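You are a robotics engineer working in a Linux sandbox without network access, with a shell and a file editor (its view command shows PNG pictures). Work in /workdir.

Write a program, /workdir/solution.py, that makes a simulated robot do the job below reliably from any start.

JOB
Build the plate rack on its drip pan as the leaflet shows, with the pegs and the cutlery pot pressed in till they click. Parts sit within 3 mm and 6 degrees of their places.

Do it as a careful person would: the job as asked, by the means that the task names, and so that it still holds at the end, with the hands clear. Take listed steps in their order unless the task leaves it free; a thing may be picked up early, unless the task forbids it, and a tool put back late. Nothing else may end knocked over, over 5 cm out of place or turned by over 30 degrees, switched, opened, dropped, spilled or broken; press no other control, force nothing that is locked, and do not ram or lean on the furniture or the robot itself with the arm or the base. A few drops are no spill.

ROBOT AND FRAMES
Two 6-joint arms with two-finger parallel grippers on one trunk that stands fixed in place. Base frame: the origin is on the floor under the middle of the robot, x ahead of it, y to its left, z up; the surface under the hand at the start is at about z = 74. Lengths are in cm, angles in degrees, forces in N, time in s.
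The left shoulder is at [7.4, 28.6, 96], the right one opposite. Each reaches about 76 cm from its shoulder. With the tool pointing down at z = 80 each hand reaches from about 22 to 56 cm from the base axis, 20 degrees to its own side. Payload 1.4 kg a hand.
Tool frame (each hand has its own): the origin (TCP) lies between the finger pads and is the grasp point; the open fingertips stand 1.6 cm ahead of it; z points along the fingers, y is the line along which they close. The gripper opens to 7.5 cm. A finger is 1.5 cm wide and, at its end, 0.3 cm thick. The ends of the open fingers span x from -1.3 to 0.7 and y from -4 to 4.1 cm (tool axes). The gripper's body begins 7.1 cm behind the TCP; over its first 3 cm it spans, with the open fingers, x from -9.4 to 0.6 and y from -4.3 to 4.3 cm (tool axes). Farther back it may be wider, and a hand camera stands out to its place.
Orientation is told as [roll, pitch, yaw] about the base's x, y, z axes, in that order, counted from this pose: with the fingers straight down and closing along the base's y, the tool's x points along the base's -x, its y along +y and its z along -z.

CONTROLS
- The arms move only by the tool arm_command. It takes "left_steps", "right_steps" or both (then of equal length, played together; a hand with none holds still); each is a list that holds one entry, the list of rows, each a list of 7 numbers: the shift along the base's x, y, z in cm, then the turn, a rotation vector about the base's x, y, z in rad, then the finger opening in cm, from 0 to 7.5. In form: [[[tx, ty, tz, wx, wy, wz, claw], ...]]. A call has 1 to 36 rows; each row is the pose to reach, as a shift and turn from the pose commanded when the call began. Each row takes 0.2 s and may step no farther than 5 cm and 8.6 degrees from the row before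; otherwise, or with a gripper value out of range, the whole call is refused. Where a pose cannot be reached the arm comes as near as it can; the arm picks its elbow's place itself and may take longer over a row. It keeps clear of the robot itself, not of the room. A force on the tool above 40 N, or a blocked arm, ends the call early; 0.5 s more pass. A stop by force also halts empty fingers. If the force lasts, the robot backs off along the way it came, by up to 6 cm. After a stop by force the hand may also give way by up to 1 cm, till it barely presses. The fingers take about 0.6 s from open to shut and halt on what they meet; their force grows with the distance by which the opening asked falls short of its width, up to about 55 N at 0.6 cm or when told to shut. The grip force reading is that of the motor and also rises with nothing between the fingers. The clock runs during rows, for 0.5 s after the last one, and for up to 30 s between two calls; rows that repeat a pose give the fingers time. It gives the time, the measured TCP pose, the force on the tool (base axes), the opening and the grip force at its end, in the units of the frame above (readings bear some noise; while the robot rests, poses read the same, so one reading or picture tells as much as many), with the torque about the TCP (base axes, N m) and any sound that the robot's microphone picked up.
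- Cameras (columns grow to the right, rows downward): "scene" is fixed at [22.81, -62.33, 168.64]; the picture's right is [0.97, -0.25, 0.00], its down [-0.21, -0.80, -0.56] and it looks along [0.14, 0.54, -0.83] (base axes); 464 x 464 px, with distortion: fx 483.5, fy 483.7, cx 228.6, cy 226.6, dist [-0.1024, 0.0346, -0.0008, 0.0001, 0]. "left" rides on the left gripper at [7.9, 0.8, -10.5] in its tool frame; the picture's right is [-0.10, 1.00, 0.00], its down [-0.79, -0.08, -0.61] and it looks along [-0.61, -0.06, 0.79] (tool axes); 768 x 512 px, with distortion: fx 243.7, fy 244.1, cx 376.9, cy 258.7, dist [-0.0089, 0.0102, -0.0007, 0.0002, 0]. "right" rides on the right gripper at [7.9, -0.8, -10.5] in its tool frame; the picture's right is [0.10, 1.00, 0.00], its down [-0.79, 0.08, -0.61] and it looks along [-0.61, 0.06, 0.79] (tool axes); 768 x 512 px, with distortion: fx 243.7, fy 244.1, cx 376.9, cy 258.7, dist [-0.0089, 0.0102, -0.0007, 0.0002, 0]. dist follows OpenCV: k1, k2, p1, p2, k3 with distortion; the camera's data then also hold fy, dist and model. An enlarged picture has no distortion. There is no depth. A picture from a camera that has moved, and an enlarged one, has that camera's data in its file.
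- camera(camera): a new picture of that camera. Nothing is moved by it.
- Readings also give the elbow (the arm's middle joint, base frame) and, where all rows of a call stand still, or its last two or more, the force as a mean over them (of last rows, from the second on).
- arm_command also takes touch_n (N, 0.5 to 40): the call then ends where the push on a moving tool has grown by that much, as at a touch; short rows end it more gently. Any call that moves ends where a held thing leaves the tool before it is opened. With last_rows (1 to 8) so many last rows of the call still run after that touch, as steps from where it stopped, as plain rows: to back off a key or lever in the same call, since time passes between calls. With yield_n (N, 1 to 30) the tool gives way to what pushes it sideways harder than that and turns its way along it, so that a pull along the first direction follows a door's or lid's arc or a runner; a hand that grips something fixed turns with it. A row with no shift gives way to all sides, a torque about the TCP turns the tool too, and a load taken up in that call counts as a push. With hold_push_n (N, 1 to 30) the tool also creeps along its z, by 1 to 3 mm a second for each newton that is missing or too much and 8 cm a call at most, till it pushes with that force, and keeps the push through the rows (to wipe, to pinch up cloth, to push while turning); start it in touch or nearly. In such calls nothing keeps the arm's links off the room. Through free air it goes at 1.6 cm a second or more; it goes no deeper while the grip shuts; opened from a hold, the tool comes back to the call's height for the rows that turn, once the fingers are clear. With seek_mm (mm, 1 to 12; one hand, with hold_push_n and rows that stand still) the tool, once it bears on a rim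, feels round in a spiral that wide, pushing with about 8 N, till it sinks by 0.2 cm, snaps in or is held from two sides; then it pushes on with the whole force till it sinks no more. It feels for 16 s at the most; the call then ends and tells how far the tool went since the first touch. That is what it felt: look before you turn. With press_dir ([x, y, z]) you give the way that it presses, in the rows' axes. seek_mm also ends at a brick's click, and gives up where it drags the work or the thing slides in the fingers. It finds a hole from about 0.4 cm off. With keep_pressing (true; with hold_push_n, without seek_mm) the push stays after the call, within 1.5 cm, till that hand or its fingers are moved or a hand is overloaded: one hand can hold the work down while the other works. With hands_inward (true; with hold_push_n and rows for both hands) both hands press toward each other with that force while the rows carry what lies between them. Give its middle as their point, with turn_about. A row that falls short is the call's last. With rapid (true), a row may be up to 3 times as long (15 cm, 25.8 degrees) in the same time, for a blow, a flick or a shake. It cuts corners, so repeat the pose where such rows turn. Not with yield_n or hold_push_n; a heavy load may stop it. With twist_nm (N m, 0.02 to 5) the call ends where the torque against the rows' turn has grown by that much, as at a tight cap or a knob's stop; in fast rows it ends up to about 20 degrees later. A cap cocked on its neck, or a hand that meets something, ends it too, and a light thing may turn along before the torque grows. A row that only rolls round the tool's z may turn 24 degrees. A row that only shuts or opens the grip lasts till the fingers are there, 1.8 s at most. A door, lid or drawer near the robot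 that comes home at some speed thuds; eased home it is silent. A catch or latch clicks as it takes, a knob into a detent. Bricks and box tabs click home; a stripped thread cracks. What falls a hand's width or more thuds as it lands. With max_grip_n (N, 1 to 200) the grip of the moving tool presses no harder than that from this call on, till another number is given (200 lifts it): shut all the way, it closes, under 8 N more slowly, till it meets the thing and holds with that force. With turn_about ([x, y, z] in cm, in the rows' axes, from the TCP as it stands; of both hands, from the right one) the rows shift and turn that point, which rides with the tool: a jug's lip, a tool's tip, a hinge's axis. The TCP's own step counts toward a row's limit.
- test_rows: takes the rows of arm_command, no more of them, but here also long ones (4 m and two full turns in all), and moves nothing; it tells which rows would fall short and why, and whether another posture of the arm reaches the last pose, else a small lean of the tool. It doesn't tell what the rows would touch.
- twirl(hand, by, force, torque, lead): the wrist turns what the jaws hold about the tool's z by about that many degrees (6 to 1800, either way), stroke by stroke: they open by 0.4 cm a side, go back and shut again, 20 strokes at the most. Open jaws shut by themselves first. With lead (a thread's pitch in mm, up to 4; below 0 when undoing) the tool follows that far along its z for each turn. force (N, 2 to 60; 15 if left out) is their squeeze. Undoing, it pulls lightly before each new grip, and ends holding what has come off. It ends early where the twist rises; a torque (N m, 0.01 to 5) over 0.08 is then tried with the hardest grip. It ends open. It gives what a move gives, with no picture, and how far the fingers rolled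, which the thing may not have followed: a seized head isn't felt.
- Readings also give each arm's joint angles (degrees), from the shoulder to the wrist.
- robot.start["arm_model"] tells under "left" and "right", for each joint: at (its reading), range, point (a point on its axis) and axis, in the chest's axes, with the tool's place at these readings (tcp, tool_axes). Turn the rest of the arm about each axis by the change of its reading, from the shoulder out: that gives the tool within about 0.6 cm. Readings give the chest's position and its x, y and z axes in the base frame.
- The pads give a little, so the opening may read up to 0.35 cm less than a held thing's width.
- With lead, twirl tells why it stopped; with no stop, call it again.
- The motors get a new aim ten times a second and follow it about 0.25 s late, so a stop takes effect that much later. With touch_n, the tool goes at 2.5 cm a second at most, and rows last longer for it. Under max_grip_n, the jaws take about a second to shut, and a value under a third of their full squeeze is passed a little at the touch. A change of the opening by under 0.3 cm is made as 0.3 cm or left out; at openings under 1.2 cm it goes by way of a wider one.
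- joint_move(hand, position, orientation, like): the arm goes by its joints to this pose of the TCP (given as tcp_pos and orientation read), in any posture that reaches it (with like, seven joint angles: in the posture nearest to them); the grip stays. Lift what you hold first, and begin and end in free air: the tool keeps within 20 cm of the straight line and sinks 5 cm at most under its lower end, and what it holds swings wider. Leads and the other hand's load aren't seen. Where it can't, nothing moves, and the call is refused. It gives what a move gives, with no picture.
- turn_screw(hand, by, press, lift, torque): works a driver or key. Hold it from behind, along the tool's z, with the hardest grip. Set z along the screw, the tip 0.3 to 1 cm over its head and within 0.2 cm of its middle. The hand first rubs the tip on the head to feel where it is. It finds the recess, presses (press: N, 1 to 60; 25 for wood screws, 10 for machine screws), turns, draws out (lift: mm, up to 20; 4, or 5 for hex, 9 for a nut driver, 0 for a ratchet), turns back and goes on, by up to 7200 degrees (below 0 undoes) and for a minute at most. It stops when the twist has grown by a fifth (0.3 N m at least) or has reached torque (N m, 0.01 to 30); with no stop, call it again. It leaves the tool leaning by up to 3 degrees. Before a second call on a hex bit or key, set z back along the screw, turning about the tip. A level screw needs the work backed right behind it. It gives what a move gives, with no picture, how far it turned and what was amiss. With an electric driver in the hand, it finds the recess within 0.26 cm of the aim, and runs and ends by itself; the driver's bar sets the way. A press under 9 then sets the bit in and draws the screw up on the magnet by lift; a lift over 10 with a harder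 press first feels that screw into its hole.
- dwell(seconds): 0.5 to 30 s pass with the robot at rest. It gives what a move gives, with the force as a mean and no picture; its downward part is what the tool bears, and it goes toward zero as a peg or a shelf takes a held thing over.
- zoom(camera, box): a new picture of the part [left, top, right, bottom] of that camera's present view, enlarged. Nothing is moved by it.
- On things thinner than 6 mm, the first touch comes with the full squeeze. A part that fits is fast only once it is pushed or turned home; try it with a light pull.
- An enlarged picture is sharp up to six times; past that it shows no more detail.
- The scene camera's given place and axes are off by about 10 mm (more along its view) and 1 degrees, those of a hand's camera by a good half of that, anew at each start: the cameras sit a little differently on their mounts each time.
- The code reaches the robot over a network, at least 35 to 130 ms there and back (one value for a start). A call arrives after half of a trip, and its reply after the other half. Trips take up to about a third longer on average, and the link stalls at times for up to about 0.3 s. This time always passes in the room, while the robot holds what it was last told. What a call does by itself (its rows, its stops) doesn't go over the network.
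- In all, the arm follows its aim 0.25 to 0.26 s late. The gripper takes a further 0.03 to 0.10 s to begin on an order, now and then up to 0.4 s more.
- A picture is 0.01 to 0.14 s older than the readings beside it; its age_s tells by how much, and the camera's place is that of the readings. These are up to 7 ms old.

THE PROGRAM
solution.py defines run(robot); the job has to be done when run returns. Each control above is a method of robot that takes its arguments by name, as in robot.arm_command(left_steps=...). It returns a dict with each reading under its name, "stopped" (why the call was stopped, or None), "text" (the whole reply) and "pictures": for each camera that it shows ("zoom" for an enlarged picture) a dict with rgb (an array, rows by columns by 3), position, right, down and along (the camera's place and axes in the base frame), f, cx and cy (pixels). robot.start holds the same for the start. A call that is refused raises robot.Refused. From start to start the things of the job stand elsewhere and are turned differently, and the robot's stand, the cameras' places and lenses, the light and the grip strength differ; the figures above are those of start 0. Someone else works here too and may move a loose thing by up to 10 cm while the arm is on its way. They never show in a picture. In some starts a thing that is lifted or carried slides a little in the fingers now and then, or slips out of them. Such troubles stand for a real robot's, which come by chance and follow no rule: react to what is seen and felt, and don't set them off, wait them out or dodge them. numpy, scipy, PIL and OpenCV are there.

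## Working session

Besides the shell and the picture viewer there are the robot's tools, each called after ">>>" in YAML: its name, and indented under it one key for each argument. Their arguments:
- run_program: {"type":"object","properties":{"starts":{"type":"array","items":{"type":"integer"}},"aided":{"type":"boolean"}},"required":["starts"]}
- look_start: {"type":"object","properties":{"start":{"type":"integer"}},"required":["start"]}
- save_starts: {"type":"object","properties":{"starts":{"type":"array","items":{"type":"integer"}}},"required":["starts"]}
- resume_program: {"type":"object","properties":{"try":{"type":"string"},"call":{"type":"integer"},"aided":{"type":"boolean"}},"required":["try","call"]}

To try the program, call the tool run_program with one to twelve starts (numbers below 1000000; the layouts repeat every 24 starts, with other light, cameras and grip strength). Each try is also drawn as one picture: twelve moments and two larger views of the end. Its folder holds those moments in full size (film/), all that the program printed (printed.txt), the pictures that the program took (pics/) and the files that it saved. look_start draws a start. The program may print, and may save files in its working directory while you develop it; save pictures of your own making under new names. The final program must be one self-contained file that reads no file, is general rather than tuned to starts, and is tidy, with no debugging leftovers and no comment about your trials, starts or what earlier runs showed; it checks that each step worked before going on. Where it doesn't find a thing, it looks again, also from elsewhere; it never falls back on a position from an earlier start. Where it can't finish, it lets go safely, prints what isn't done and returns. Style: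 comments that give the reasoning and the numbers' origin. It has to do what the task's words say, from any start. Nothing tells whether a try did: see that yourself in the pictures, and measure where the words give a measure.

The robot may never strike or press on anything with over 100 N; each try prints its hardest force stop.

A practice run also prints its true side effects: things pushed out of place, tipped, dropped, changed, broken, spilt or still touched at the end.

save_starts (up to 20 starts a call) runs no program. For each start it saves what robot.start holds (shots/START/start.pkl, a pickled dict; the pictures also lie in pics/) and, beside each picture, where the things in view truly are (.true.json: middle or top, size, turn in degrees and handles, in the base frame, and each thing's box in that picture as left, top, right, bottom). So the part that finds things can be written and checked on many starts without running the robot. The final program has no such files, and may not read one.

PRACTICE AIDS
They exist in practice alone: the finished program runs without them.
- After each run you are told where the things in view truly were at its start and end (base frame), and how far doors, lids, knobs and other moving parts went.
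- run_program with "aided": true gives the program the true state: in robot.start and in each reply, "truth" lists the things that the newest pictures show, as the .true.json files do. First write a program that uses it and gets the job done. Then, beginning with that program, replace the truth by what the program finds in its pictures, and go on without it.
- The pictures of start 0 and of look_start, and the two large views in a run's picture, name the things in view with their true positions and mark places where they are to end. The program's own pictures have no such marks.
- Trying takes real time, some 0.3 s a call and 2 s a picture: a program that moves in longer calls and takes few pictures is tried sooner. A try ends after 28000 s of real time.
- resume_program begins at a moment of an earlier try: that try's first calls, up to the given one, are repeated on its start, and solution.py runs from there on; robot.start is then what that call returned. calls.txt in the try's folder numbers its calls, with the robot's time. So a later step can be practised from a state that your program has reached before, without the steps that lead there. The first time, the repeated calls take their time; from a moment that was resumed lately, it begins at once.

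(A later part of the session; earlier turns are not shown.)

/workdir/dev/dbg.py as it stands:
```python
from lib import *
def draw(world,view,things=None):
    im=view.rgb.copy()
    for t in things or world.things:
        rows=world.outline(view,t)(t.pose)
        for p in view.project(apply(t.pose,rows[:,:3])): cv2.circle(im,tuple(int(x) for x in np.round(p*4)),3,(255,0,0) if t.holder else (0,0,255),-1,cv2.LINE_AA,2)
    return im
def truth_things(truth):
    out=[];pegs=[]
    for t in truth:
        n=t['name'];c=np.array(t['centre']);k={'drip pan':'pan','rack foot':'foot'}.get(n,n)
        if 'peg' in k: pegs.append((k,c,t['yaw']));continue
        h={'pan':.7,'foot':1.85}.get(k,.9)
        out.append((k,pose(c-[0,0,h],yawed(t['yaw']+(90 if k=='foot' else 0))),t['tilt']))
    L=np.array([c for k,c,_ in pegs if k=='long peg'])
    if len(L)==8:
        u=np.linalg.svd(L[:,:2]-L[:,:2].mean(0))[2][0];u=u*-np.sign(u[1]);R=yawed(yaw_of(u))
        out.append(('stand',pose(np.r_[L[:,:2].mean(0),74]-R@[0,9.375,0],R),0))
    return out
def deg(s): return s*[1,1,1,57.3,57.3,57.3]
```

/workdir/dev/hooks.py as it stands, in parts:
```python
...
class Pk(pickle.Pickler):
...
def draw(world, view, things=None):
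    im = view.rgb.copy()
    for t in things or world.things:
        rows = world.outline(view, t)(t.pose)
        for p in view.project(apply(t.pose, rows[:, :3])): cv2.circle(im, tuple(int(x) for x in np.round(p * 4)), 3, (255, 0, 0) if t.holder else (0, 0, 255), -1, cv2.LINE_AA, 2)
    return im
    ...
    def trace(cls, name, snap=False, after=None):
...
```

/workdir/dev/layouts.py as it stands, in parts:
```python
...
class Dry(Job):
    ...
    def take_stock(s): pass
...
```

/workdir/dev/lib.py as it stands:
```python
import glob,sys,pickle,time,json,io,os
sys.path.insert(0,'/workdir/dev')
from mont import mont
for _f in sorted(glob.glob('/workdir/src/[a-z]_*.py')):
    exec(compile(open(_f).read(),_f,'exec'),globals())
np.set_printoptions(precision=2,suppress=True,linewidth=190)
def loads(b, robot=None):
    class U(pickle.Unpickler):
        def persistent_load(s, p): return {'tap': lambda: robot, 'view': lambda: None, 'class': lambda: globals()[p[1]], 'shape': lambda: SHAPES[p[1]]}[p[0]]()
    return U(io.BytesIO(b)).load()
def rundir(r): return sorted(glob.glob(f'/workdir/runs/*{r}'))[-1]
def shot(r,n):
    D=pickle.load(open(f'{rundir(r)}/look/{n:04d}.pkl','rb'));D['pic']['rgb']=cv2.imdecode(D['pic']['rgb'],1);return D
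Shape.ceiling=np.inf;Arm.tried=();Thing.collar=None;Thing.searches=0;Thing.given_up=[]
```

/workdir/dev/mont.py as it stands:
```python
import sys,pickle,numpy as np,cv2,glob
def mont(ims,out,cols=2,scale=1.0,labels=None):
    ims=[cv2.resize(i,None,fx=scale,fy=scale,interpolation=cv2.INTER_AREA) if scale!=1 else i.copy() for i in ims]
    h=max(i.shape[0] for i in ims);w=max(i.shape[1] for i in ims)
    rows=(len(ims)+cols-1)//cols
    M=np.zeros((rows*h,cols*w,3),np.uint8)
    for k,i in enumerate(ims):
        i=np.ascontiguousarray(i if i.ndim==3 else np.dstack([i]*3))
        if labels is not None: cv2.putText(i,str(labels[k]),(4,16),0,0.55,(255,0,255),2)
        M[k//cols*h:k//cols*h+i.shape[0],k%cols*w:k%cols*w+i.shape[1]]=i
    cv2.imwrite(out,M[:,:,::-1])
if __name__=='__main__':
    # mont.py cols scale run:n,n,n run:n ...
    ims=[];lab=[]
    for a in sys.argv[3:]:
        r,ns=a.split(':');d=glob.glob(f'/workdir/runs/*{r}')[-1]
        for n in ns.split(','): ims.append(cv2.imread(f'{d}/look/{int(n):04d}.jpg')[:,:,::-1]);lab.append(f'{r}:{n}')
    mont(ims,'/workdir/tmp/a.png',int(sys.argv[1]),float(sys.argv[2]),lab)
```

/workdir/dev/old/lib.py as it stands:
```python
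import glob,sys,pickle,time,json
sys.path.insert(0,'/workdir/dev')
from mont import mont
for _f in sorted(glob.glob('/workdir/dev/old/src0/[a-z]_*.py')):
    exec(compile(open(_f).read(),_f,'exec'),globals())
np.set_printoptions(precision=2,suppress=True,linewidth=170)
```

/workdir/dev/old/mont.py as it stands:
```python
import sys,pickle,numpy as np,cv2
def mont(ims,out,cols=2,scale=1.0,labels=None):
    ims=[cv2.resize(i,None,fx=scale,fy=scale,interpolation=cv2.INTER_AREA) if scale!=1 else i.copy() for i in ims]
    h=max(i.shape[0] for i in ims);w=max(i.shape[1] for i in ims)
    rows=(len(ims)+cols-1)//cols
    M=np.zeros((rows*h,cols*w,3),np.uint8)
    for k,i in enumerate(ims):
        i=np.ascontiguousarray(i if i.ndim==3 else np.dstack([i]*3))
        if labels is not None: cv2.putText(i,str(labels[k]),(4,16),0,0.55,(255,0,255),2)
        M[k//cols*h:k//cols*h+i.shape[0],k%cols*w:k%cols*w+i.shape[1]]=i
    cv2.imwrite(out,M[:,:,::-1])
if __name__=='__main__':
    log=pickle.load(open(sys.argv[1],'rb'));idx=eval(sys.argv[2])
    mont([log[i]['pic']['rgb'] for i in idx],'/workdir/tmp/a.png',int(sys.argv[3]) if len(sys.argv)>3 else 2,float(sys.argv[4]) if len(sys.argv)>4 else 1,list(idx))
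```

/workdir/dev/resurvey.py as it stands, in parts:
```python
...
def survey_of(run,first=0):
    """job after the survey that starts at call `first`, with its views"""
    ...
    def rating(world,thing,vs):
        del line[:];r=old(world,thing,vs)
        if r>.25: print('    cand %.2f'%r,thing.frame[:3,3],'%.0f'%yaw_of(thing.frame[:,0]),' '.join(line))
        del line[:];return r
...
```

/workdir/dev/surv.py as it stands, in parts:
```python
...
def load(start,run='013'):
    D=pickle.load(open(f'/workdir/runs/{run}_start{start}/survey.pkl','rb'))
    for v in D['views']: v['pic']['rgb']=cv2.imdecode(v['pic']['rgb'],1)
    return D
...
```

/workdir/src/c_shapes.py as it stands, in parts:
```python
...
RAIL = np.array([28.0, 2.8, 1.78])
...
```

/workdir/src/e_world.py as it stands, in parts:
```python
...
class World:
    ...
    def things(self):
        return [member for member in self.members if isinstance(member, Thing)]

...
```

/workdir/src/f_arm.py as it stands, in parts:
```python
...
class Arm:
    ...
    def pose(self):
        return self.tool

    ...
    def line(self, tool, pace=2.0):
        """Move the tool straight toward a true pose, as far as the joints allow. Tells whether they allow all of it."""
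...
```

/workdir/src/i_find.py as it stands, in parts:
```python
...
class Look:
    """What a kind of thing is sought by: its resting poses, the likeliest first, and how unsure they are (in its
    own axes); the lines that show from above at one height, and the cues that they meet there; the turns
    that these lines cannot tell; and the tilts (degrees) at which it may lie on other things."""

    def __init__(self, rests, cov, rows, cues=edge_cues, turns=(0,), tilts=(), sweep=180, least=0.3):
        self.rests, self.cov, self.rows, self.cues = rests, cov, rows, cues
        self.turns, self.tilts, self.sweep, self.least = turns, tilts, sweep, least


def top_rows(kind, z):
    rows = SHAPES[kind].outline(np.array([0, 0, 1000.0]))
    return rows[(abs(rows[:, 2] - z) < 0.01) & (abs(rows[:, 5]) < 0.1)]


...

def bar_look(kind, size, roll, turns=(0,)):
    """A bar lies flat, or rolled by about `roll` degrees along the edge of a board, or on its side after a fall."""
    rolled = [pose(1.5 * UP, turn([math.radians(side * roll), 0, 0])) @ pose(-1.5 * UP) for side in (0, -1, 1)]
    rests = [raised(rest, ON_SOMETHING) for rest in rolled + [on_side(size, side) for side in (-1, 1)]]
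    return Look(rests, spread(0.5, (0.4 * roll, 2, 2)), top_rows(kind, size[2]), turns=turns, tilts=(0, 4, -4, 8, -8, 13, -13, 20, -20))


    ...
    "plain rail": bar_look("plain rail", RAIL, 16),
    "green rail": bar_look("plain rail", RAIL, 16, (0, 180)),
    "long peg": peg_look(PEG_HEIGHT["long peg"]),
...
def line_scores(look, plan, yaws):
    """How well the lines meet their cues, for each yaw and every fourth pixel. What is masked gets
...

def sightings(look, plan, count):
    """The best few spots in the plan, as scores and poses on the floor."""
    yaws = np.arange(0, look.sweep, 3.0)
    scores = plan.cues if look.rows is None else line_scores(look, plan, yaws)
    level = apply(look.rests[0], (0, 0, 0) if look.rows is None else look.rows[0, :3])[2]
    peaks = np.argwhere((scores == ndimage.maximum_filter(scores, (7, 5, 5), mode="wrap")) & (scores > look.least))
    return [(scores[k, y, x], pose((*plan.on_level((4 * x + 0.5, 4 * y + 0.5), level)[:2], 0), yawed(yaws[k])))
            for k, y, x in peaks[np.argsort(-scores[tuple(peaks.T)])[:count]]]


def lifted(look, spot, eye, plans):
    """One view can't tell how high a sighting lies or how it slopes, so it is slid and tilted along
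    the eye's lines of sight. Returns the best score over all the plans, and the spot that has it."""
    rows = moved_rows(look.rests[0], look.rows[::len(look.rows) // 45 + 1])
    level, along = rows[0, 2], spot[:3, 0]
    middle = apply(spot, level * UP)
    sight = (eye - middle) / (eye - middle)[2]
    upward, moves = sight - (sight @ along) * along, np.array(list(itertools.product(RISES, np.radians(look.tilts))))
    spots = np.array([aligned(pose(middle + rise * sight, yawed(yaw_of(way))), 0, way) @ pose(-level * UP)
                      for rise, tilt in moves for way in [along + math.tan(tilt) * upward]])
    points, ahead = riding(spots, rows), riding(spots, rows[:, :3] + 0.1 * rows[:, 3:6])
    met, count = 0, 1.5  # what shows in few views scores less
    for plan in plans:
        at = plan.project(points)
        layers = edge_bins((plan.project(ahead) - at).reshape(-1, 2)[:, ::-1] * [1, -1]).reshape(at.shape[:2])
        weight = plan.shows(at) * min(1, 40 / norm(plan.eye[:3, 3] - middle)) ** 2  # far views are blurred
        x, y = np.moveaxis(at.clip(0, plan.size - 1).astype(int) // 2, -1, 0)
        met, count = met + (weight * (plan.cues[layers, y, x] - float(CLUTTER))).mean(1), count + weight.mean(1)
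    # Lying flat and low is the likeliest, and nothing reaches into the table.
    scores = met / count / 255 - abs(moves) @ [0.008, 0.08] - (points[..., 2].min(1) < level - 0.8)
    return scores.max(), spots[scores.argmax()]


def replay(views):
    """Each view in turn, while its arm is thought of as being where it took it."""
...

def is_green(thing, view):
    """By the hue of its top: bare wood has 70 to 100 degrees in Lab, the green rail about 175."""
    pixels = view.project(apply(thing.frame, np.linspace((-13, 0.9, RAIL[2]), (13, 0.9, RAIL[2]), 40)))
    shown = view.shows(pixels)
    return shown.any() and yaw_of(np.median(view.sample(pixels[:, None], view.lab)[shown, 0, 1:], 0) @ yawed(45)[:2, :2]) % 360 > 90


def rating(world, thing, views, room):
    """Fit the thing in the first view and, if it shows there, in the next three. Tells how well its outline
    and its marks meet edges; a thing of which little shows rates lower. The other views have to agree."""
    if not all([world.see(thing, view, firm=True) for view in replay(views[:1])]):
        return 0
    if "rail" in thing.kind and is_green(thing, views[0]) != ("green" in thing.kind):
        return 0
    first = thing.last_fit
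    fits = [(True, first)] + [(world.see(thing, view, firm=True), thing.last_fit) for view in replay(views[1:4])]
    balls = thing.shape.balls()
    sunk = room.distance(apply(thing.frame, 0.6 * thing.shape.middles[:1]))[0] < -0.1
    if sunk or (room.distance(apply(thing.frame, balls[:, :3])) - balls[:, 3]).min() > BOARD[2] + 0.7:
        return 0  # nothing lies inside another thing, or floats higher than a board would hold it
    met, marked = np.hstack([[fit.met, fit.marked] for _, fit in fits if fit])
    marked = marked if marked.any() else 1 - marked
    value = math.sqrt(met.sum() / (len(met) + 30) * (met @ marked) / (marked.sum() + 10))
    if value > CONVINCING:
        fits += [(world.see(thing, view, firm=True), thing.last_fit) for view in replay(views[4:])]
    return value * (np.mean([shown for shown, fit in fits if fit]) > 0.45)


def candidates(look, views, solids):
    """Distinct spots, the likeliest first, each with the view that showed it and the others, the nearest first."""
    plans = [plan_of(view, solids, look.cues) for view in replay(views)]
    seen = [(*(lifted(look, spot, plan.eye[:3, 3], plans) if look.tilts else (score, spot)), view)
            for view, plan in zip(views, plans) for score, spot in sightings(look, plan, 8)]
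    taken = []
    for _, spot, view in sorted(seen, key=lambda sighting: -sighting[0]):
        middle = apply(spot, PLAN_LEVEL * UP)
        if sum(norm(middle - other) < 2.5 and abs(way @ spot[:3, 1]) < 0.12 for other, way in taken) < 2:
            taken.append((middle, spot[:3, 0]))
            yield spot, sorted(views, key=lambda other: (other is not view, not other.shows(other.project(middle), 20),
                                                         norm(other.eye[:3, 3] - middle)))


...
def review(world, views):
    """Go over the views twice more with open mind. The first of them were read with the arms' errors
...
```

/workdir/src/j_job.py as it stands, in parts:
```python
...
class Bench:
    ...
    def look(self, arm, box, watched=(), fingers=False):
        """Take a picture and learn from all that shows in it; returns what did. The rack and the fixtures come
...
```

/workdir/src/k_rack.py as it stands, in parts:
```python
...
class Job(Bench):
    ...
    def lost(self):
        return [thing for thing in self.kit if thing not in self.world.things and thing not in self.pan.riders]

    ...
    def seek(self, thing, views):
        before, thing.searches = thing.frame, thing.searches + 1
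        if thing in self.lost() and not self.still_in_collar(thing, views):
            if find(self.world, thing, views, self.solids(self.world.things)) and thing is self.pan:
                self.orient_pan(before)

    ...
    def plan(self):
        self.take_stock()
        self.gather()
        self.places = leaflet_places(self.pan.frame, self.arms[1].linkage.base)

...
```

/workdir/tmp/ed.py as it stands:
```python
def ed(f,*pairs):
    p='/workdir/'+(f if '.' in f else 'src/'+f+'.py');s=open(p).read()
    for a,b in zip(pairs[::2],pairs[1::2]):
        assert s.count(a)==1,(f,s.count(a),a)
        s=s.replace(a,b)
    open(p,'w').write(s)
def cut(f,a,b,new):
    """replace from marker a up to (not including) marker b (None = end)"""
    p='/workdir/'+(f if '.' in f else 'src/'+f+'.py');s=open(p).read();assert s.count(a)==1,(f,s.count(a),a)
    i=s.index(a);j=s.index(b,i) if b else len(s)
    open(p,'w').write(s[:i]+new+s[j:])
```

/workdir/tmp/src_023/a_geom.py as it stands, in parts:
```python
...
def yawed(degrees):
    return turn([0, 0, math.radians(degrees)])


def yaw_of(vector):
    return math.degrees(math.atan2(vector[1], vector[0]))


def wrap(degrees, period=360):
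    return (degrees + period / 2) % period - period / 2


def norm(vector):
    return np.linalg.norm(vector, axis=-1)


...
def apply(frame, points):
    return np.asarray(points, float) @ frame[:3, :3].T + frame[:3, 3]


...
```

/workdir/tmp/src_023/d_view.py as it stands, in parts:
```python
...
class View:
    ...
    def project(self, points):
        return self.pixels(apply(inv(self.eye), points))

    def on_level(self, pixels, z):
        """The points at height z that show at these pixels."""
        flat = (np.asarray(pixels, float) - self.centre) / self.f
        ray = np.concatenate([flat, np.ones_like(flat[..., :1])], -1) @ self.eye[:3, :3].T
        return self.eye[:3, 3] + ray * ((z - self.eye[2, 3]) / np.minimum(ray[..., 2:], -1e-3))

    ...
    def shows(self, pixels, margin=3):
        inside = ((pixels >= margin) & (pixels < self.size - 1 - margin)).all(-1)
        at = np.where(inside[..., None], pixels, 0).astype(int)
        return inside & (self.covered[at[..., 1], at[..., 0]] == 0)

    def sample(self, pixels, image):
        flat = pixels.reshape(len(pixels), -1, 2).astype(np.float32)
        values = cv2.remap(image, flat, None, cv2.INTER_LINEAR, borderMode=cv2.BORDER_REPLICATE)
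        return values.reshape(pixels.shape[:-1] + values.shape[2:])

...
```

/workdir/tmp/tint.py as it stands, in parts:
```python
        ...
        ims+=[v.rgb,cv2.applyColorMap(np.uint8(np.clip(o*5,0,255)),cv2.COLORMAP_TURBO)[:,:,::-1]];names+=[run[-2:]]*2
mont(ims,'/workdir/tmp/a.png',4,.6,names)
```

```bash
cd /workdir/dev; cat > stock.py <<'EOF'
from resurvey import *
import lib
def errs(job,truth):
    tr=truth_things(truth);out=[]
    for t in job.kit:
        if t not in job.world.things: out.append(t.kind[:2]+':LOST');continue
        c=[T for k,T,_ in tr if k==t.kind]
        if not c: out.append(t.kind[:2]+':ok');continue
        T=min(c,key=lambda T:norm(T[:3,3]-t.frame[:3,3]));d=t.frame[:3,3]-T[:3,3]
        out.append(f'{t.kind[:2]}:{norm(d[:2]):.1f}/{d[2]:.1f}/{wrap(yaw_of(t.frame[:,0])-yaw_of(T[:,0]),360 if t.kind in("stand","green rail") else 180):.0f}')
    return ' '.join(out)
if __name__=='__main__':
  for run in sys.argv[1:]:
    job,views,_=survey_of(run,0);truth={}
    for n in sorted(glob.glob(rundir(run)+'/look/*.pkl'))[:20]:
        for t in pickle.load(open(n,'rb'))['truth'] or []: truth[t['name'],round(t['centre'][0]),round(t['centre'][1])]=t
    truth=list(truth.values());job.survey=lambda:views;old=lib.agreement;t0=time.time()
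    def ag(w,v):
        e=errs(job,truth);a=old(w,v);print(run,'%6.0f'%a,e,'cpu %.0f'%(time.time()-t0),flush=True);return a
    lib.agreement=ag;job.take_stock();lib.agreement=old
EOF
export OMP_NUM_THREADS=1 OPENBLAS_NUM_THREADS=1; (python stock.py 023_start35 023_start28 > ../tmp/s1.txt 2>&1 &  python stock.py 023_start27 023_start33 > ../tmp/s2.txt 2>&1; wait); cat ../tmp/s1.txt ../tmp/s2.txt
```

```text
023_start35  25358 pa:0.9/0.1/1 st:0.8/-0.1/0 gr:1.2/0.1/1 pl:1.1/0.0/0 pl:1.2/0.0/0 fo:1.3/-0.4/1 fo:1.0/0.0/0 po:ok cpu 55
023_start35  25366 pa:0.5/0.1/1 st:0.4/-0.1/0 gr:0.7/0.1/0 pl:0.8/0.1/0 pl:0.7/0.1/0 fo:0.7/-0.3/0 fo:0.6/-0.1/0 po:ok cpu 114
023_start28  25450 pa:1.3/0.0/-1 st:1.1/-0.0/-1 gr:1.4/0.2/-1 pl:1.6/0.2/-1 pl:1.3/0.2/-1 fo:1.3/0.0/-1 fo:1.2/-0.0/-1 po:ok cpu 59
023_start28  25228 pa:0.6/0.0/-0 st:0.4/-0.0/-0 gr:0.6/0.2/-0 pl:0.7/0.2/-0 pl:0.6/0.2/-0 fo:0.5/-0.2/-1 fo:0.3/-0.1/-0 po:ok cpu 131
023_start27  26199 pa:1.3/0.1/0 st:1.5/-0.1/1 gr:0.8/0.3/1 pl:0.9/0.2/1 pl:1.0/0.1/1 fo:1.4/-0.1/1 fo:1.0/-0.1/1 po:ok cpu 58
023_start27  26174 pa:0.9/0.1/-0 st:0.9/-0.1/0 gr:0.6/0.3/0 pl:0.8/0.1/0 pl:0.7/0.2/0 fo:0.8/-0.1/0 fo:0.9/-0.1/0 po:ok cpu 122
023_start33  24345 pa:0.7/0.0/-1 st:0.5/-0.0/-0 gr:LOST pl:0.9/0.2/-1 pl:1.0/0.2/-1 fo:0.9/-0.0/-0 fo:0.8/-0.0/-1 po:ok cpu 61
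023_start33  24343 pa:0.9/0.0/-1 st:0.6/-0.0/-1 gr:LOST pl:1.3/0.2/-1 pl:1.2/0.2/-1 fo:1.2/-0.0/-0 fo:1.1/-0.1/-1 po:ok cpu 134
```

```bash
cd /workdir; grep -n "find" runs/023_start33/log.txt | head -12; cat > dev/refind.py <<'EOF'
from stock import *
def show_candidates(line):
    old=lib.rating
    def rating(world,thing,vs,room):
        del line[:];f0=thing.frame.copy();r=old(world,thing,vs,room)
        if r>float(os.environ.get('MIN',.25)): print('    cand %.2f'%r,f0[:3,3],'%.0f'%yaw_of(f0[:,0]),'->',thing.frame[:3,3],'%.0f'%yaw_of(thing.frame[:,0]),'z',thing.frame[:3,2],' '.join(line[:9]))
        del line[:];return r
    lib.rating=rating
if __name__=='__main__':
    first=int(sys.argv[2]);job,views,truth=survey_of(sys.argv[1],first);line=trace();kinds=sys.argv[3:]
    if first==0:
        for t in job.kit[:2]: job.seek(t,views)
        review(job.world,views)
    show_candidates(line)
    for t in job.lost():
        if kinds and t.kind not in kinds: continue
        t0=time.time();job.seek(t,views);print(t.kind,t in job.world.things,t.frame[:3,3] if t.frame is not None else None,'cpu %.0f'%(time.time()-t0))
    for t in truth: print('truth',t['name'],t['centre'],t['yaw'],t['tilt']) if 'peg' not in t['name'] or t['tilt']>8 else 0
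    ims=[draw(job.world,v) for v in replay(views)];mont(ims[:int(os.environ.get('N',20))],'/workdir/tmp/a.png',4,.5,[v.n for v in views])
EOF
cd dev; MIN=-1 python refind.py 023_start33 0 'green rail'
```

```text
23:  find pan True [42.9 13.3 74. ]z[ 0. -0.  1.] yaw 167 cpu 7
24:  find stand True [ 45.3 -17.9  74. ]z[-0.  0.  1.] yaw -93 cpu 12
25:  find green rail True [51.2 65.9 74.6]z[0.02 0.17 0.99] yaw -0 cpu 7
26:  find plain rail True [45.  57.6 74.9]z[ 0.   -0.01  1.  ] yaw 174 cpu 7
27:  find plain rail True [44.5 52.1 74.9]z[ 0. -0.  1.] yaw 174 cpu 7
28:  find foot True [51.4 32.8 73.9]z[ 0.   -0.01  1.  ] yaw 174 cpu 8
29:  find foot True [39.5 41.8 74.6]z[ 0.   -0.01  1.  ] yaw 174 cpu 7
30:  find pot True [ 44.5 -24.   77.7]z[ 0.2  -0.98  0.  ] yaw -68 cpu 2
236:  find long peg True [67.2 17.5 75.6]z[0.3  0.95 0.08] yaw 71 cpu 5
    cand 0.00 [45.1  57.63 74.6 ] 174 -> [44.93 57.57 74.95] 174 z [ 0.01 -0.02  1.  ] 21l+71/60:0.47
    cand 0.00 [45.1  57.63 74.6 ] -6 -> [44.92 57.56 74.96] -6 z [ 0.01 -0.02  1.  ] 21l+77/83:0.48
    cand 0.00 [45.2  57.68 74.6 ] 174 -> [44.87 57.48 74.97] 174 z [ 0.   -0.01  1.  ] 19l+75/71:0.68
    cand 0.00 [45.2  57.68 74.6 ] -6 -> [44.87 57.48 74.96] -6 z [ 0.   -0.01  1.  ] 19l+75/72:0.67
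    cand 0.00 [44.22 51.98 74.6 ] 174 -> [44.21 51.89 74.86] 174 z [ 0.01 -0.01  1.  ] 13l+75/68:0.31
    cand 0.00 [44.22 51.98 74.6 ] -6 -> [44.21 51.89 74.86] -6 z [ 0.01 -0.01  1.  ] 13l+75/69:0.30
    cand 0.00 [44.61 52.23 74.6 ] 174 -> [44.37 52.04 74.92] 174 z [ 0.01 -0.    1.  ] 21l+74/54:0.53
    cand 0.00 [44.61 52.23 74.6 ] -6 -> [44.35 52.03 74.95] -6 z [ 0.01 -0.    1.  ] 21l+82/85:0.59
    cand 0.00 [39.8  52.47 74.6 ] 174 -> [39.53 52.5  74.71] 173 z [-0.01 -0.    1.  ] 13l+71/58:0.43
    cand 0.00 [39.8  52.47 74.6 ] -6 -> [39.39 52.28 75.07] -8 z [-0.03 -0.01  1.  ] 13l+69/53:0.77
    cand 0.00 [39.48 52.16 75.2 ] 174 -> [39.32 52.35 74.99] 174 z [-0.03  0.02  1.  ] 19l+73/61:0.44
    cand 0.00 [39.48 52.16 75.2 ] -6 -> [39.21 52.28 75.29] -6 z [-0.02  0.01  1.  ] 19l+71/55:0.47
    cand 0.00 [40.19 58.12 74.6 ] 174 -> [40.07 58.14 74.83] 174 z [ 0.   -0.02  1.  ] 21l+59/61:0.32
    cand 0.00 [40.19 58.12 74.6 ] -6 -> [40.12 58.19 74.73] -5 z [ 0.03 -0.02  1.  ] 21l+55/44:0.26
    cand 0.00 [40.29 58.17 74.6 ] 174 -> [40.08 58.13 74.64] 173 z [-0.02 -0.    1.  ] 19l+62/51:0.32
    cand 0.00 [40.29 58.17 74.6 ] -6 -> [40.21 58.23 74.38] -7 z [-0.05  0.    1.  ] 19l+58/40:0.24
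    cand 0.00 [55.65 31.92 74.6 ] 174 -> [55.65 31.92 74.6 ] 174 z [0. 0. 1.] 5l-44/14:0.36
    cand 0.00 [55.65 31.92 74.6 ] -6 -> [55.65 31.92 74.6 ] -6 z [0. 0. 1.] 5l-44/16:0.39
    cand 0.00 [55.59 32.16 74.6 ] 174 -> [55.59 32.16 74.6 ] 174 z [0. 0. 1.] 11l-46/14:0.92
    cand 0.00 [55.59 32.16 74.6 ] -6 -> [55.59 32.16 74.6 ] -6 z [0. 0. 1.] 11l-46/14:0.95
    cand 0.00 [34.89 52.97 74.6 ] 174 -> [34.48 52.91 74.91] 172 z [-0.04 -0.    1.  ] 13l+67/51:0.65
    cand 0.00 [34.89 52.97 74.6 ] -6 -> [34.84 52.97 74.78] -6 z [-0. -0.  1.] 13l+65/44:0.19
    cand 0.00 [49.14 51.49 74.6 ] 174 -> [48.76 51.13 75.27] 173 z [-0.02 -0.01  1.  ] 13l+53/36:0.96
    cand 0.00 [49.14 51.49 74.6 ] -6 -> [49.25 51.48 74.68] -7 z [-0.01 -0.    1.  ] 13l+55/49:0.25
    cand 0.00 [45.14 58.04 74.66] 174 -> [45.17 58.17 74.65] 173 z [-0.05 -0.26  0.96] 21l+68/67:0.17
    cand 0.00 [45.06 57.22 74.66] -6 -> [44.94 57.43 74.94] -6 z [ 0.01 -0.    1.  ] 21l+76/82:0.54
    cand 0.00 [45.24 58.09 74.66] 174 -> [44.86 57.61 75.  ] 174 z [ 0.   -0.02  1.  ] 19l+74/71:0.88
    cand 0.00 [45.15 57.27 74.66] -6 -> [44.88 57.36 74.96] -6 z [ 0.01 -0.    1.  ] 19l+75/72:0.61
    cand 0.00 [44.27 52.39 74.66] 174 -> [44.21 52.02 74.87] 174 z [ 0.   -0.02  1.  ] 13l+75/69:0.55
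    cand 0.00 [44.18 51.57 74.66] -6 -> [44.22 51.77 74.88] -6 z [ 0.01 -0.    1.  ] 13l+75/69:0.37
    cand 0.00 [44.65 52.64 74.66] 174 -> [44.64 52.63 74.68] 173 z [-0.06 -0.3   0.95] 21l+71/59:0.05
    cand 0.00 [44.56 51.82 74.66] -6 -> [44.37 51.9  74.93] -6 z [0.01 0.01 1.  ] 21l+81/85:0.47
    cand 0.00 [39.85 52.89 74.66] 174 -> [39.55 52.64 74.68] 173 z [-0.01 -0.01  1.  ] 13l+70/57:0.52
    cand 0.00 [39.76 52.06 74.66] -6 -> [39.4  52.15 75.08] -7 z [-0.03  0.    1.  ] 13l+69/52:0.71
    cand 0.00 [39.52 52.57 75.26] 174 -> [39.53 52.88 74.64] 173 z [-0.07 -0.24  0.97] 19l+73/61:0.76
    cand 0.00 [39.43 51.75 75.26] -6 -> [39.21 52.16 75.31] -6 z [-0.02  0.02  1.  ] 19l+72/56:0.72
    cand 0.00 [40.23 58.54 74.66] 174 -> [40.06 58.26 74.88] 174 z [ 0.   -0.04  1.  ] 21l+59/61:0.48
    cand 0.00 [40.15 57.71 74.66] -6 -> [40.17 58.1  74.64] -5 z [ 0.03 -0.01  1.  ] 21l+55/43:0.56
    cand 0.00 [40.33 58.58 74.66] 174 -> [40.37 58.77 74.  ] 172 z [-0.09 -0.19  0.98] 19l+59/55:0.75
    cand 0.00 [40.24 57.76 74.66] -6 -> [40.28 57.93 74.81] -6 z [0. 0. 1.] 19l+58/34:0.32
    cand 0.00 [55.7  32.33 74.66] 174 -> [55.7  32.33 74.66] 174 z [-0.03 -0.27  0.96] 5l-34/7:0.99
    cand 0.00 [55.61 31.51 74.66] -6 -> [55.61 31.51 74.66] -6 z [0.03 0.27 0.96] 5l-44/12:2.22
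    cand 0.00 [55.63 32.57 74.66] 174 -> [55.63 32.57 74.66] 174 z [-0.03 -0.27  0.96] 11l-42/4:0.80
    cand 0.00 [55.54 31.75 74.66] -6 -> [55.54 31.75 74.66] -6 z [0.03 0.27 0.96] 11l-45/14:1.15
    cand 0.00 [34.93 53.38 74.66] 174 -> [34.51 53.05 74.88] 173 z [-0.02 -0.01  1.  ] 13l+67/51:0.76
    cand 0.00 [34.85 52.55 74.66] -6 -> [34.83 52.83 74.83] -6 z [0. 0. 1.] 13l+65/44:0.42
    cand 0.00 [49.18 51.9  74.66] 174 -> [48.72 51.23 75.33] 173 z [-0.02 -0.02  1.  ] 13l+52/37:1.25
    cand 0.00 [49.09 51.08 74.66] -6 -> [49.17 51.25 74.84] -6 z [0.   0.01 1.  ] 13l+55/48:0.33
    cand 0.00 [45.06 57.22 74.66] 174 -> [44.93 57.43 74.96] 174 z [ 0.01 -0.01  1.  ] 21l+70/59:0.55
    cand 0.00 [45.14 58.04 74.66] -6 -> [45.33 58.47 74.58] -7 z [-0.08 -0.44  0.89] 21l+75/86:0.63
    cand 0.00 [45.15 57.27 74.66] 174 -> [44.87 57.35 74.97] 174 z [ 0.01 -0.    1.  ] 19l+74/71:0.63
    cand 0.00 [45.24 58.09 74.66] -6 -> [45.01 58.13 74.89] -6 z [-0.04 -0.37  0.93] 19l+70/67:0.48
    cand 0.00 [44.18 51.57 74.66] 174 -> [44.22 51.76 74.88] 174 z [ 0.01 -0.    1.  ] 13l+75/68:0.37
    cand 0.00 [44.27 52.39 74.66] -6 -> [44.21 52.01 74.87] -6 z [ 0.   -0.02  1.  ] 13l+75/70:0.56
    cand 0.00 [44.56 51.82 74.66] 174 -> [44.37 51.91 74.92] 174 z [0.01 0.01 1.  ] 21l+73/52:0.47
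    cand 0.00 [44.65 52.64 74.66] -6 -> [44.61 52.62 74.74] -6 z [-0.05 -0.3   0.95] 21l+79/88:0.11
    cand 0.00 [39.76 52.06 74.66] 174 -> [39.54 52.39 74.7 ] 173 z [-0.01  0.01  1.  ] 13l+70/57:0.58
    cand 0.00 [39.85 52.89 74.66] -6 -> [39.35 52.31 75.21] -7 z [-0.02 -0.02  1.  ] 13l+67/46:1.12
    cand 0.00 [39.43 51.75 75.26] 174 -> [39.33 52.23 74.98] 174 z [-0.02  0.02  1.  ] 19l+73/60:0.76
    cand 0.00 [39.52 52.57 75.26] -6 -> [39.34 52.7  75.08] -7 z [-0.05 -0.18  0.98] 19l+71/55:0.37
    cand 0.00 [40.15 57.71 74.66] 174 -> [40.04 57.98 74.89] 174 z [ 0. -0.  1.] 21l+59/62:0.54
    cand 0.00 [40.23 58.54 74.66] -6 -> [40.12 58.32 74.76] -5 z [ 0.03 -0.04  1.  ] 21l+55/44:0.36
    cand 0.00 [40.24 57.76 74.66] 174 -> [40.04 57.96 74.75] 173 z [-0.02  0.    1.  ] 19l+63/51:0.49
    cand 0.00 [40.33 58.58 74.66] -6 -> [40.52 58.68 74.2 ] -7 z [-0.06 -0.2   0.98] 19l+54/42:0.62
    cand 0.00 [55.61 31.51 74.66] 174 -> [55.61 31.51 74.66] 174 z [0.03 0.27 0.96] 5l-44/15:0.44
    cand 0.00 [55.7  32.33 74.66] -6 -> [55.7  32.33 74.66] -6 z [-0.03 -0.27  0.96] 5l-45/15:1.41
    cand 0.00 [55.54 31.75 74.66] 174 -> [55.54 31.75 74.66] 174 z [0.03 0.27 0.96] 11l-45/14:1.14
    cand 0.00 [55.63 32.57 74.66] -6 -> [55.63 32.57 74.66] -6 z [-0.03 -0.27  0.96] 11l-44/12:0.72
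    cand 0.00 [34.85 52.55 74.66] 174 -> [34.48 52.76 74.96] 173 z [-0.03  0.01  1.  ] 13l+67/51:0.72
    cand 0.00 [34.93 53.38 74.66] -6 -> [34.85 53.08 74.79] -6 z [-0.   -0.01  1.  ] 13l+65/45:0.42
    cand 0.00 [49.09 51.08 74.66] 174 -> [48.73 50.93 75.37] 173 z [-0.01  0.    1.  ] 13l+52/38:0.92
    cand 0.00 [49.18 51.9  74.66] -6 -> [49.22 51.6  74.71] -6 z [-0.01 -0.01  1.  ] 13l+55/48:0.49
    cand 0.00 [45.19 58.52 76.  ] 174 -> [45.19 58.52 76.  ] 174 z [-0.1  -0.99  0.  ] 21l-52/5:0.79
    cand 0.00 [45.01 56.75 76.  ] -6 -> [44.79 56.46 75.42] -6 z [0.1  0.98 0.18] 21l+68/68:0.85
    cand 0.00 [45.29 58.56 76.  ] 174 -> [45.13 58.52 75.46] 173 z [-0.1  -0.93 -0.36] 19l+58/44:0.66
    cand 0.00 [45.1  56.79 76.  ] -6 -> [44.75 56.39 75.42] -6 z [0.11 0.98 0.14] 19l+65/65:1.04
    cand 0.00 [44.32 52.87 76.  ] 174 -> [44.47 53.42 75.96] 174 z [-0.1  -0.94  0.31] 13l+67/54:0.74
    cand 0.00 [44.13 51.1  76.  ] -6 -> [45.01 51.99 75.99] -6 z [ 0.1   0.95 -0.3 ] 13l+66/66:1.69
    cand 0.00 [44.7  53.12 76.  ] 174 -> [44.62 52.98 75.43] 174 z [-0.1  -0.93 -0.35] 21l+49/43:0.67
    cand 0.00 [44.52 51.35 76.  ] -6 -> [44.38 50.99 75.76] -7 z [0.1  0.95 0.31] 21l+63/74:0.56
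    cand 0.00 [39.9  53.36 76.  ] 174 -> [39.79 54.05 75.79] 173 z [-0.12 -0.94  0.31] 13l+68/48:0.97
    cand 0.00 [39.71 51.59 76.  ] -6 -> [39.37 52.59 75.9 ] -6 z [ 0.1   0.95 -0.3 ] 13l+76/76:1.57
    cand 0.00 [39.57 53.04 76.6 ] 174 -> [40.37 52.96 76.14] 174 z [-0.1  -0.97 -0.21] 19l+58/38:1.43
    cand 0.00 [39.38 51.27 76.6 ] -6 -> [39.38 51.27 76.6 ] -6 z [0.1  0.99 0.  ] 19l-51/0:1.46
    cand 0.00 [40.28 59.01 76.  ] 174 -> [40.28 59.01 76.  ] 174 z [-0.1  -0.99  0.  ] 21l-42/10:1.47
    cand 0.00 [40.1  57.24 76.  ] -6 -> [41.22 56.79 75.69] -6 z [0.1  0.98 0.18] 21l+64/64:2.16
    cand 0.00 [40.38 59.06 76.  ] 174 -> [41.43 58.6  76.5 ] 175 z [-0.09 -0.93 -0.36] 19l+53/37:2.16
    cand 0.00 [40.19 57.29 76.  ] -6 -> [40.19 57.29 76.  ] -6 z [0.1  0.99 0.  ] 19l-53/10:1.68
    cand 0.00 [55.74 32.8  76.  ] 174 -> [55.74 32.8  76.  ] 174 z [-0.1  -0.99  0.  ] 5l-42/4:0.90
    cand 0.00 [55.56 31.03 76.  ] -6 -> [54.92 30.79 75.4 ] -6 z [0.1  0.97 0.22] 5l+56/56:1.17
    cand 0.00 [55.68 33.05 76.  ] 174 -> [55.68 33.05 76.  ] 174 z [-0.1  -0.99  0.  ] 11l-43/18:1.32
    cand 0.00 [55.49 31.28 76.  ] -6 -> [55.02 30.93 76.21] -6 z [0.1  0.99 0.12] 11l+56/56:0.79
    cand 0.00 [34.98 53.85 76.  ] 174 -> [35.21 54.91 75.28] 175 z [-0.07 -0.95  0.3 ] 13l+64/38:1.58
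    cand 0.00 [34.8  52.08 76.  ] -6 -> [34.33 53.13 75.92] -6 z [ 0.1   0.95 -0.3 ] 13l+74/74:1.71
    cand 0.00 [49.23 52.38 76.  ] 174 -> [49.23 52.38 76.  ] 174 z [-0.1  -0.99  0.  ] 13l-48/26:0.75
    cand 0.00 [49.04 50.61 76.  ] -6 -> [48.27 51.61 75.76] -6 z [ 0.1   0.95 -0.3 ] 13l+64/64:2.21
    cand 0.00 [45.01 56.75 76.  ] 174 -> [44.17 56.48 75.42] 174 z [0.11 0.98 0.18] 21l+64/64:1.58
    cand 0.00 [45.19 58.52 76.  ] -6 -> [45.52 58.44 76.06] -6 z [-0.09 -0.9  -0.43] 21l+58/46:0.62
    cand 0.00 [45.1  56.79 76.  ] 174 -> [44.88 56.73 75.16] 174 z [0.1  0.93 0.37] 19l+63/40:1.04
    cand 0.00 [45.29 58.56 76.  ] -6 -> [45.29 58.56 76.  ] -6 z [-0.1  -0.99  0.  ] 19l-52/31:0.76
    cand 0.00 [44.13 51.1  76.  ] 174 -> [44.13 52.03 75.96] 174 z [ 0.11  0.95 -0.3 ] 13l+74/74:1.28
    cand 0.00 [44.32 52.87 76.  ] -6 -> [44.48 53.44 75.93] -6 z [-0.1  -0.94  0.31] 13l+67/57:0.77
    cand 0.00 [44.52 51.35 76.  ] 174 -> [44.25 50.88 75.53] 174 z [0.1  0.99 0.11] 21l+63/63:0.91
    cand 0.00 [44.7  53.12 76.  ] -6 -> [44.64 52.97 75.4 ] -6 z [-0.1  -0.95 -0.3 ] 21l+55/41:0.70
    cand 0.00 [39.71 51.59 76.  ] 174 -> [39.87 52.5  76.01] 174 z [ 0.1   0.95 -0.3 ] 13l+76/76:1.21
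    cand 0.00 [39.9  53.36 76.  ] -6 -> [40.05 54.03 75.8 ] -7 z [-0.11 -0.95  0.31] 13l+64/35:0.90
    cand 0.00 [39.38 51.27 76.6 ] 174 -> [39.38 51.27 76.6 ] 174 z [0.1  0.99 0.  ] 19l-71/0:2.90
    cand 0.00 [39.57 53.04 76.6 ] -6 -> [40.51 52.92 76.44] -6 z [-0.09 -0.96 -0.27] 19l+52/40:1.63
    cand 0.00 [40.1  57.24 76.  ] 174 -> [41.21 56.8  75.69] 174 z [0.1  0.98 0.18] 21l+63/63:2.14
    cand 0.00 [40.28 59.01 76.  ] -6 -> [40.28 59.01 76.  ] -6 z [-0.1  -0.99  0.  ] 21l-47/6:1.41
    cand 0.00 [40.19 57.29 76.  ] 174 -> [41.36 56.71 75.76] 174 z [0.1  0.98 0.14] 19l+62/62:2.36
    cand 0.00 [40.38 59.06 76.  ] -6 -> [42.08 58.94 75.53] -5 z [-0.09 -0.93 -0.36] 19l+55/40:3.07
    cand 0.00 [55.56 31.03 76.  ] 174 -> [54.85 30.76 75.43] 174 z [0.1  0.97 0.22] 5l+56/56:1.24
    cand 0.00 [55.74 32.8  76.  ] -6 -> [55.74 32.8  76.  ] -6 z [-0.1  -0.99  0.  ] 5l-42/3:0.90
    cand 0.00 [55.49 31.28 76.  ] 174 -> [54.99 30.9  76.3 ] 174 z [0.1  0.99 0.12] 11l+56/56:0.86
    cand 0.00 [55.68 33.05 76.  ] -6 -> [55.68 33.05 76.  ] -6 z [-0.1  -0.99  0.  ] 11l-41/18:1.72
    cand 0.00 [34.8  52.08 76.  ] 174 -> [35.45 52.93 76.13] 174 z [ 0.1   0.95 -0.3 ] 13l+75/75:1.47
    cand 0.00 [34.98 53.85 76.  ] -6 -> [35.05 54.47 75.94] -7 z [-0.11 -0.94  0.31] 13l+65/41:0.80
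    cand 0.00 [49.04 50.61 76.  ] 174 -> [48.48 51.46 75.99] 173 z [ 0.11  0.95 -0.3 ] 13l+61/61:1.70
    cand 0.00 [49.23 52.38 76.  ] -6 -> [49.42 52.89 75.96] -6 z [-0.1  -0.95  0.31] 13l+50/34:0.70
green rail False None cpu 11
truth drip pan [42.7, 13.4, 74.7] -12.0 0
truth rack foot [38.9, 42.1, 76.6] -95.0 0
truth rack foot [50.9, 33.0, 75.8] -96.0 0
truth plain rail [43.9, 52.2, 75.7] -5.0 0
truth plain rail [44.4, 57.8, 75.7] -5.0 0
truth green rail [50.6, 66.3, 75.4] 0.0 11
```

```bash
cd /workdir/tmp; cat > e42.py <<'EOF'
from ed import *
ed('i_find','''    that these lines cannot tell; and the tilts (degrees) at which it may lie on other things."""

    def __init__(self, rests, cov, rows, cues=edge_cues, turns=(0,), tilts=(), sweep=180, least=0.3):
        self.rests, self.cov, self.rows, self.cues = rests, cov, rows, cues
''','''    that these lines cannot tell; the tilts (degrees) at which it may lie on other things; and whether it is green."""

    def __init__(self, rests, cov, rows, cues=edge_cues, turns=(0,), tilts=(), sweep=180, least=0.3, green=None):
        self.rests, self.cov, self.rows, self.cues, self.green = rests, cov, rows, cues, green
''',
'def bar_look(kind, size, roll, turns=(0,)):','def bar_look(kind, size, roll, green=False):',
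'''top_rows(kind, size[2]), turns=turns, tilts=(0, 4, -4, 8, -8, 13, -13, 20, -20))''','''top_rows(kind, size[2]), turns=(0, 180) if green else (0,),
                tilts=(0, 4, -4, 8, -8, 13, -13, 20, -20), green=green)''',
'bar_look("plain rail", RAIL, 16, (0, 180))','bar_look("plain rail", RAIL, 16, green=True)',
'''    if "rail" in thing.kind and is_green(thing, views[0]) != ("green" in thing.kind):
        return 0
''','')
cut('i_find','def is_green','def rating','')
cut('i_find','def sightings','def lifted','''def is_green(view, points):
    """By their hue: bare wood has 70 to 100 degrees in Lab, the green rail about 175."""
    pixels = view.project(points)
    shown = view.shows(pixels)
    return shown.any() and (yaw_of(np.median(view.sample(pixels[:, None], view.lab)[shown, 0, 1:], 0)) - 45) % 360 > 90


def sightings(look, view, plan):
    """The eight best spots in the view's plan, as scores and poses on the floor."""
    yaws = np.arange(0, look.sweep, 3.0)
    scores = plan.cues if look.rows is None else line_scores(look, plan, yaws)
    level = apply(look.rests[0], (0, 0, 0) if look.rows is None else look.rows[0, :3])[2]
    peaks = np.argwhere((scores == ndimage.maximum_filter(scores, (7, 5, 5), mode="wrap")) & (scores > look.least))
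    spots = [(scores[k, y, x], pose((*plan.on_level((4 * x + 0.5, 4 * y + 0.5), level)[:2], 0), yawed(yaws[k])))
             for k, y, x in peaks[np.argsort(-scores[tuple(peaks.T)])[:60]]]
    top = np.linspace((-9, -0.7, level), (9, 0.7, level), 40)
    return [(score, spot) for score, spot in spots if look.green in (None, is_green(view, apply(spot, top)))][:8]


''')
ed('i_find','sightings(look, plan, 8)','sightings(look, view, plan)')
EOF
python e42.py; cd ../dev; export OMP_NUM_THREADS=1 OPENBLAS_NUM_THREADS=1; (python refind.py 023_start33 0 'green rail' > ../tmp/s1.txt 2>&1 & (python refind.py 023_start28 69 foot) > ../tmp/s2.txt 2>&1; wait); cut -c1-220 ../tmp/s1.txt ../tmp/s2.txt | head -40
```

```text
    cand 0.76 [51.62 66.41 74.  ] 0 -> [51.24 65.91 74.59] -0 z [0.02 0.16 0.99] 19l+75/84:0.91 17l+76/87:0.07 13l+72/84:0.16 11l+69/81:0.17 21l+77/77:0.15 15l+72/81:0.21
    cand 0.62 [51.62 66.41 74.  ] 180 -> [51.3  66.   74.49] 180 z [0.02 0.16 0.99] 19l+69/57:0.80 17l+71/66:0.07 13l+66/60:0.15 11l+65/68:0.20 21l+71/49:0.14 15l+62/42:0.21
    cand 0.76 [51.62 66.41 74.  ] 0 -> [51.23 65.89 74.61] -0 z [0.02 0.16 0.99] 17l+75/86:0.55 19l+75/83:0.36 13l+72/83:0.17 11l+69/81:0.15 21l+78/78:0.14 15l+72/82:0.20
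    cand 0.62 [51.62 66.41 74.  ] 180 -> [51.28 65.97 74.53] 180 z [0.02 0.16 0.99] 17l+70/64:0.46 19l+69/57:0.32 13l+66/59:0.14 11l+65/68:0.17 21l+71/49:0.14 15l+62/42:0.19
    cand 0.76 [46.18 66.02 74.6 ] 0 -> [48.91 66.29 74.69] 1 z [0.02 0.17 0.99] 19l+75/85:4.65 17l+75/87:0.48 13l+72/84:0.27 21l+78/79:0.16 15l+72/83:0.16 11l+69/81:0.16
    cand 0.60 [46.18 66.02 74.6 ] 180 -> [46.21 66.06 74.53] 179 z [0.01 0.16 0.99] 19l+57/53:0.13 17l+68/70:0.05 13l+67/74:0.13 21l-44/28:0.22 15l+38/37:0.11 11l+62/71:0.20
green rail True [48.91 66.29 74.69] cpu 8
truth drip pan [42.7, 13.4, 74.7] -12.0 0
truth rack foot [38.9, 42.1, 76.6] -95.0 0
truth rack foot [50.9, 33.0, 75.8] -96.0 0
truth plain rail [43.9, 52.2, 75.7] -5.0 0
truth plain rail [44.4, 57.8, 75.7] -5.0 0
truth green rail [50.6, 66.3, 75.4] 0.0 11
    cand 0.63 [43.65 43.39 74.6 ] 0 -> [43.27 43.58 74.52] -0 z [ 0.   -0.02  1.  ] 83l+60/49:0.81 79l+71/60:0.63 77l+75/67:0.32 90r+69/65:0.27 81l-58/25:0.42 85l+63/59:0.34
    cand 0.53 [43.28 43.67 74.6 ] 177 -> [43.25 43.7  74.51] 179 z [-0.   -0.06  1.  ] 81l+67/51:0.60 83l-61/47:0.33 79l+59/40:0.56 77l+75/56:0.32 90r+66/63:0.38 85l+63/60:0.37
    cand 0.34 [42.54 31.46 74.6 ] 174 -> [42.72 31.4  73.9 ] 175 z [-0.07 -0.41  0.91] 92r+55/38:0.86 81l-26/27:0.59 79l-28/31:0.74 77l+35/45:0.57
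foot True [43.27 43.58 74.52] cpu 7
truth drip pan [44.7, 15.5, 74.7] -85.0 0
truth rack foot [43.6, 27.5, 76.2] -85.0 0
truth rack foot [43.1, 43.5, 76.6] -90.0 0
truth plain rail [37.9, 46.9, 75.7] 1.0 0
truth plain rail [47.8, 70.3, 74.9] -2.0 0
truth green rail [41.2, 56.9, 75.7] 22.0 0
```

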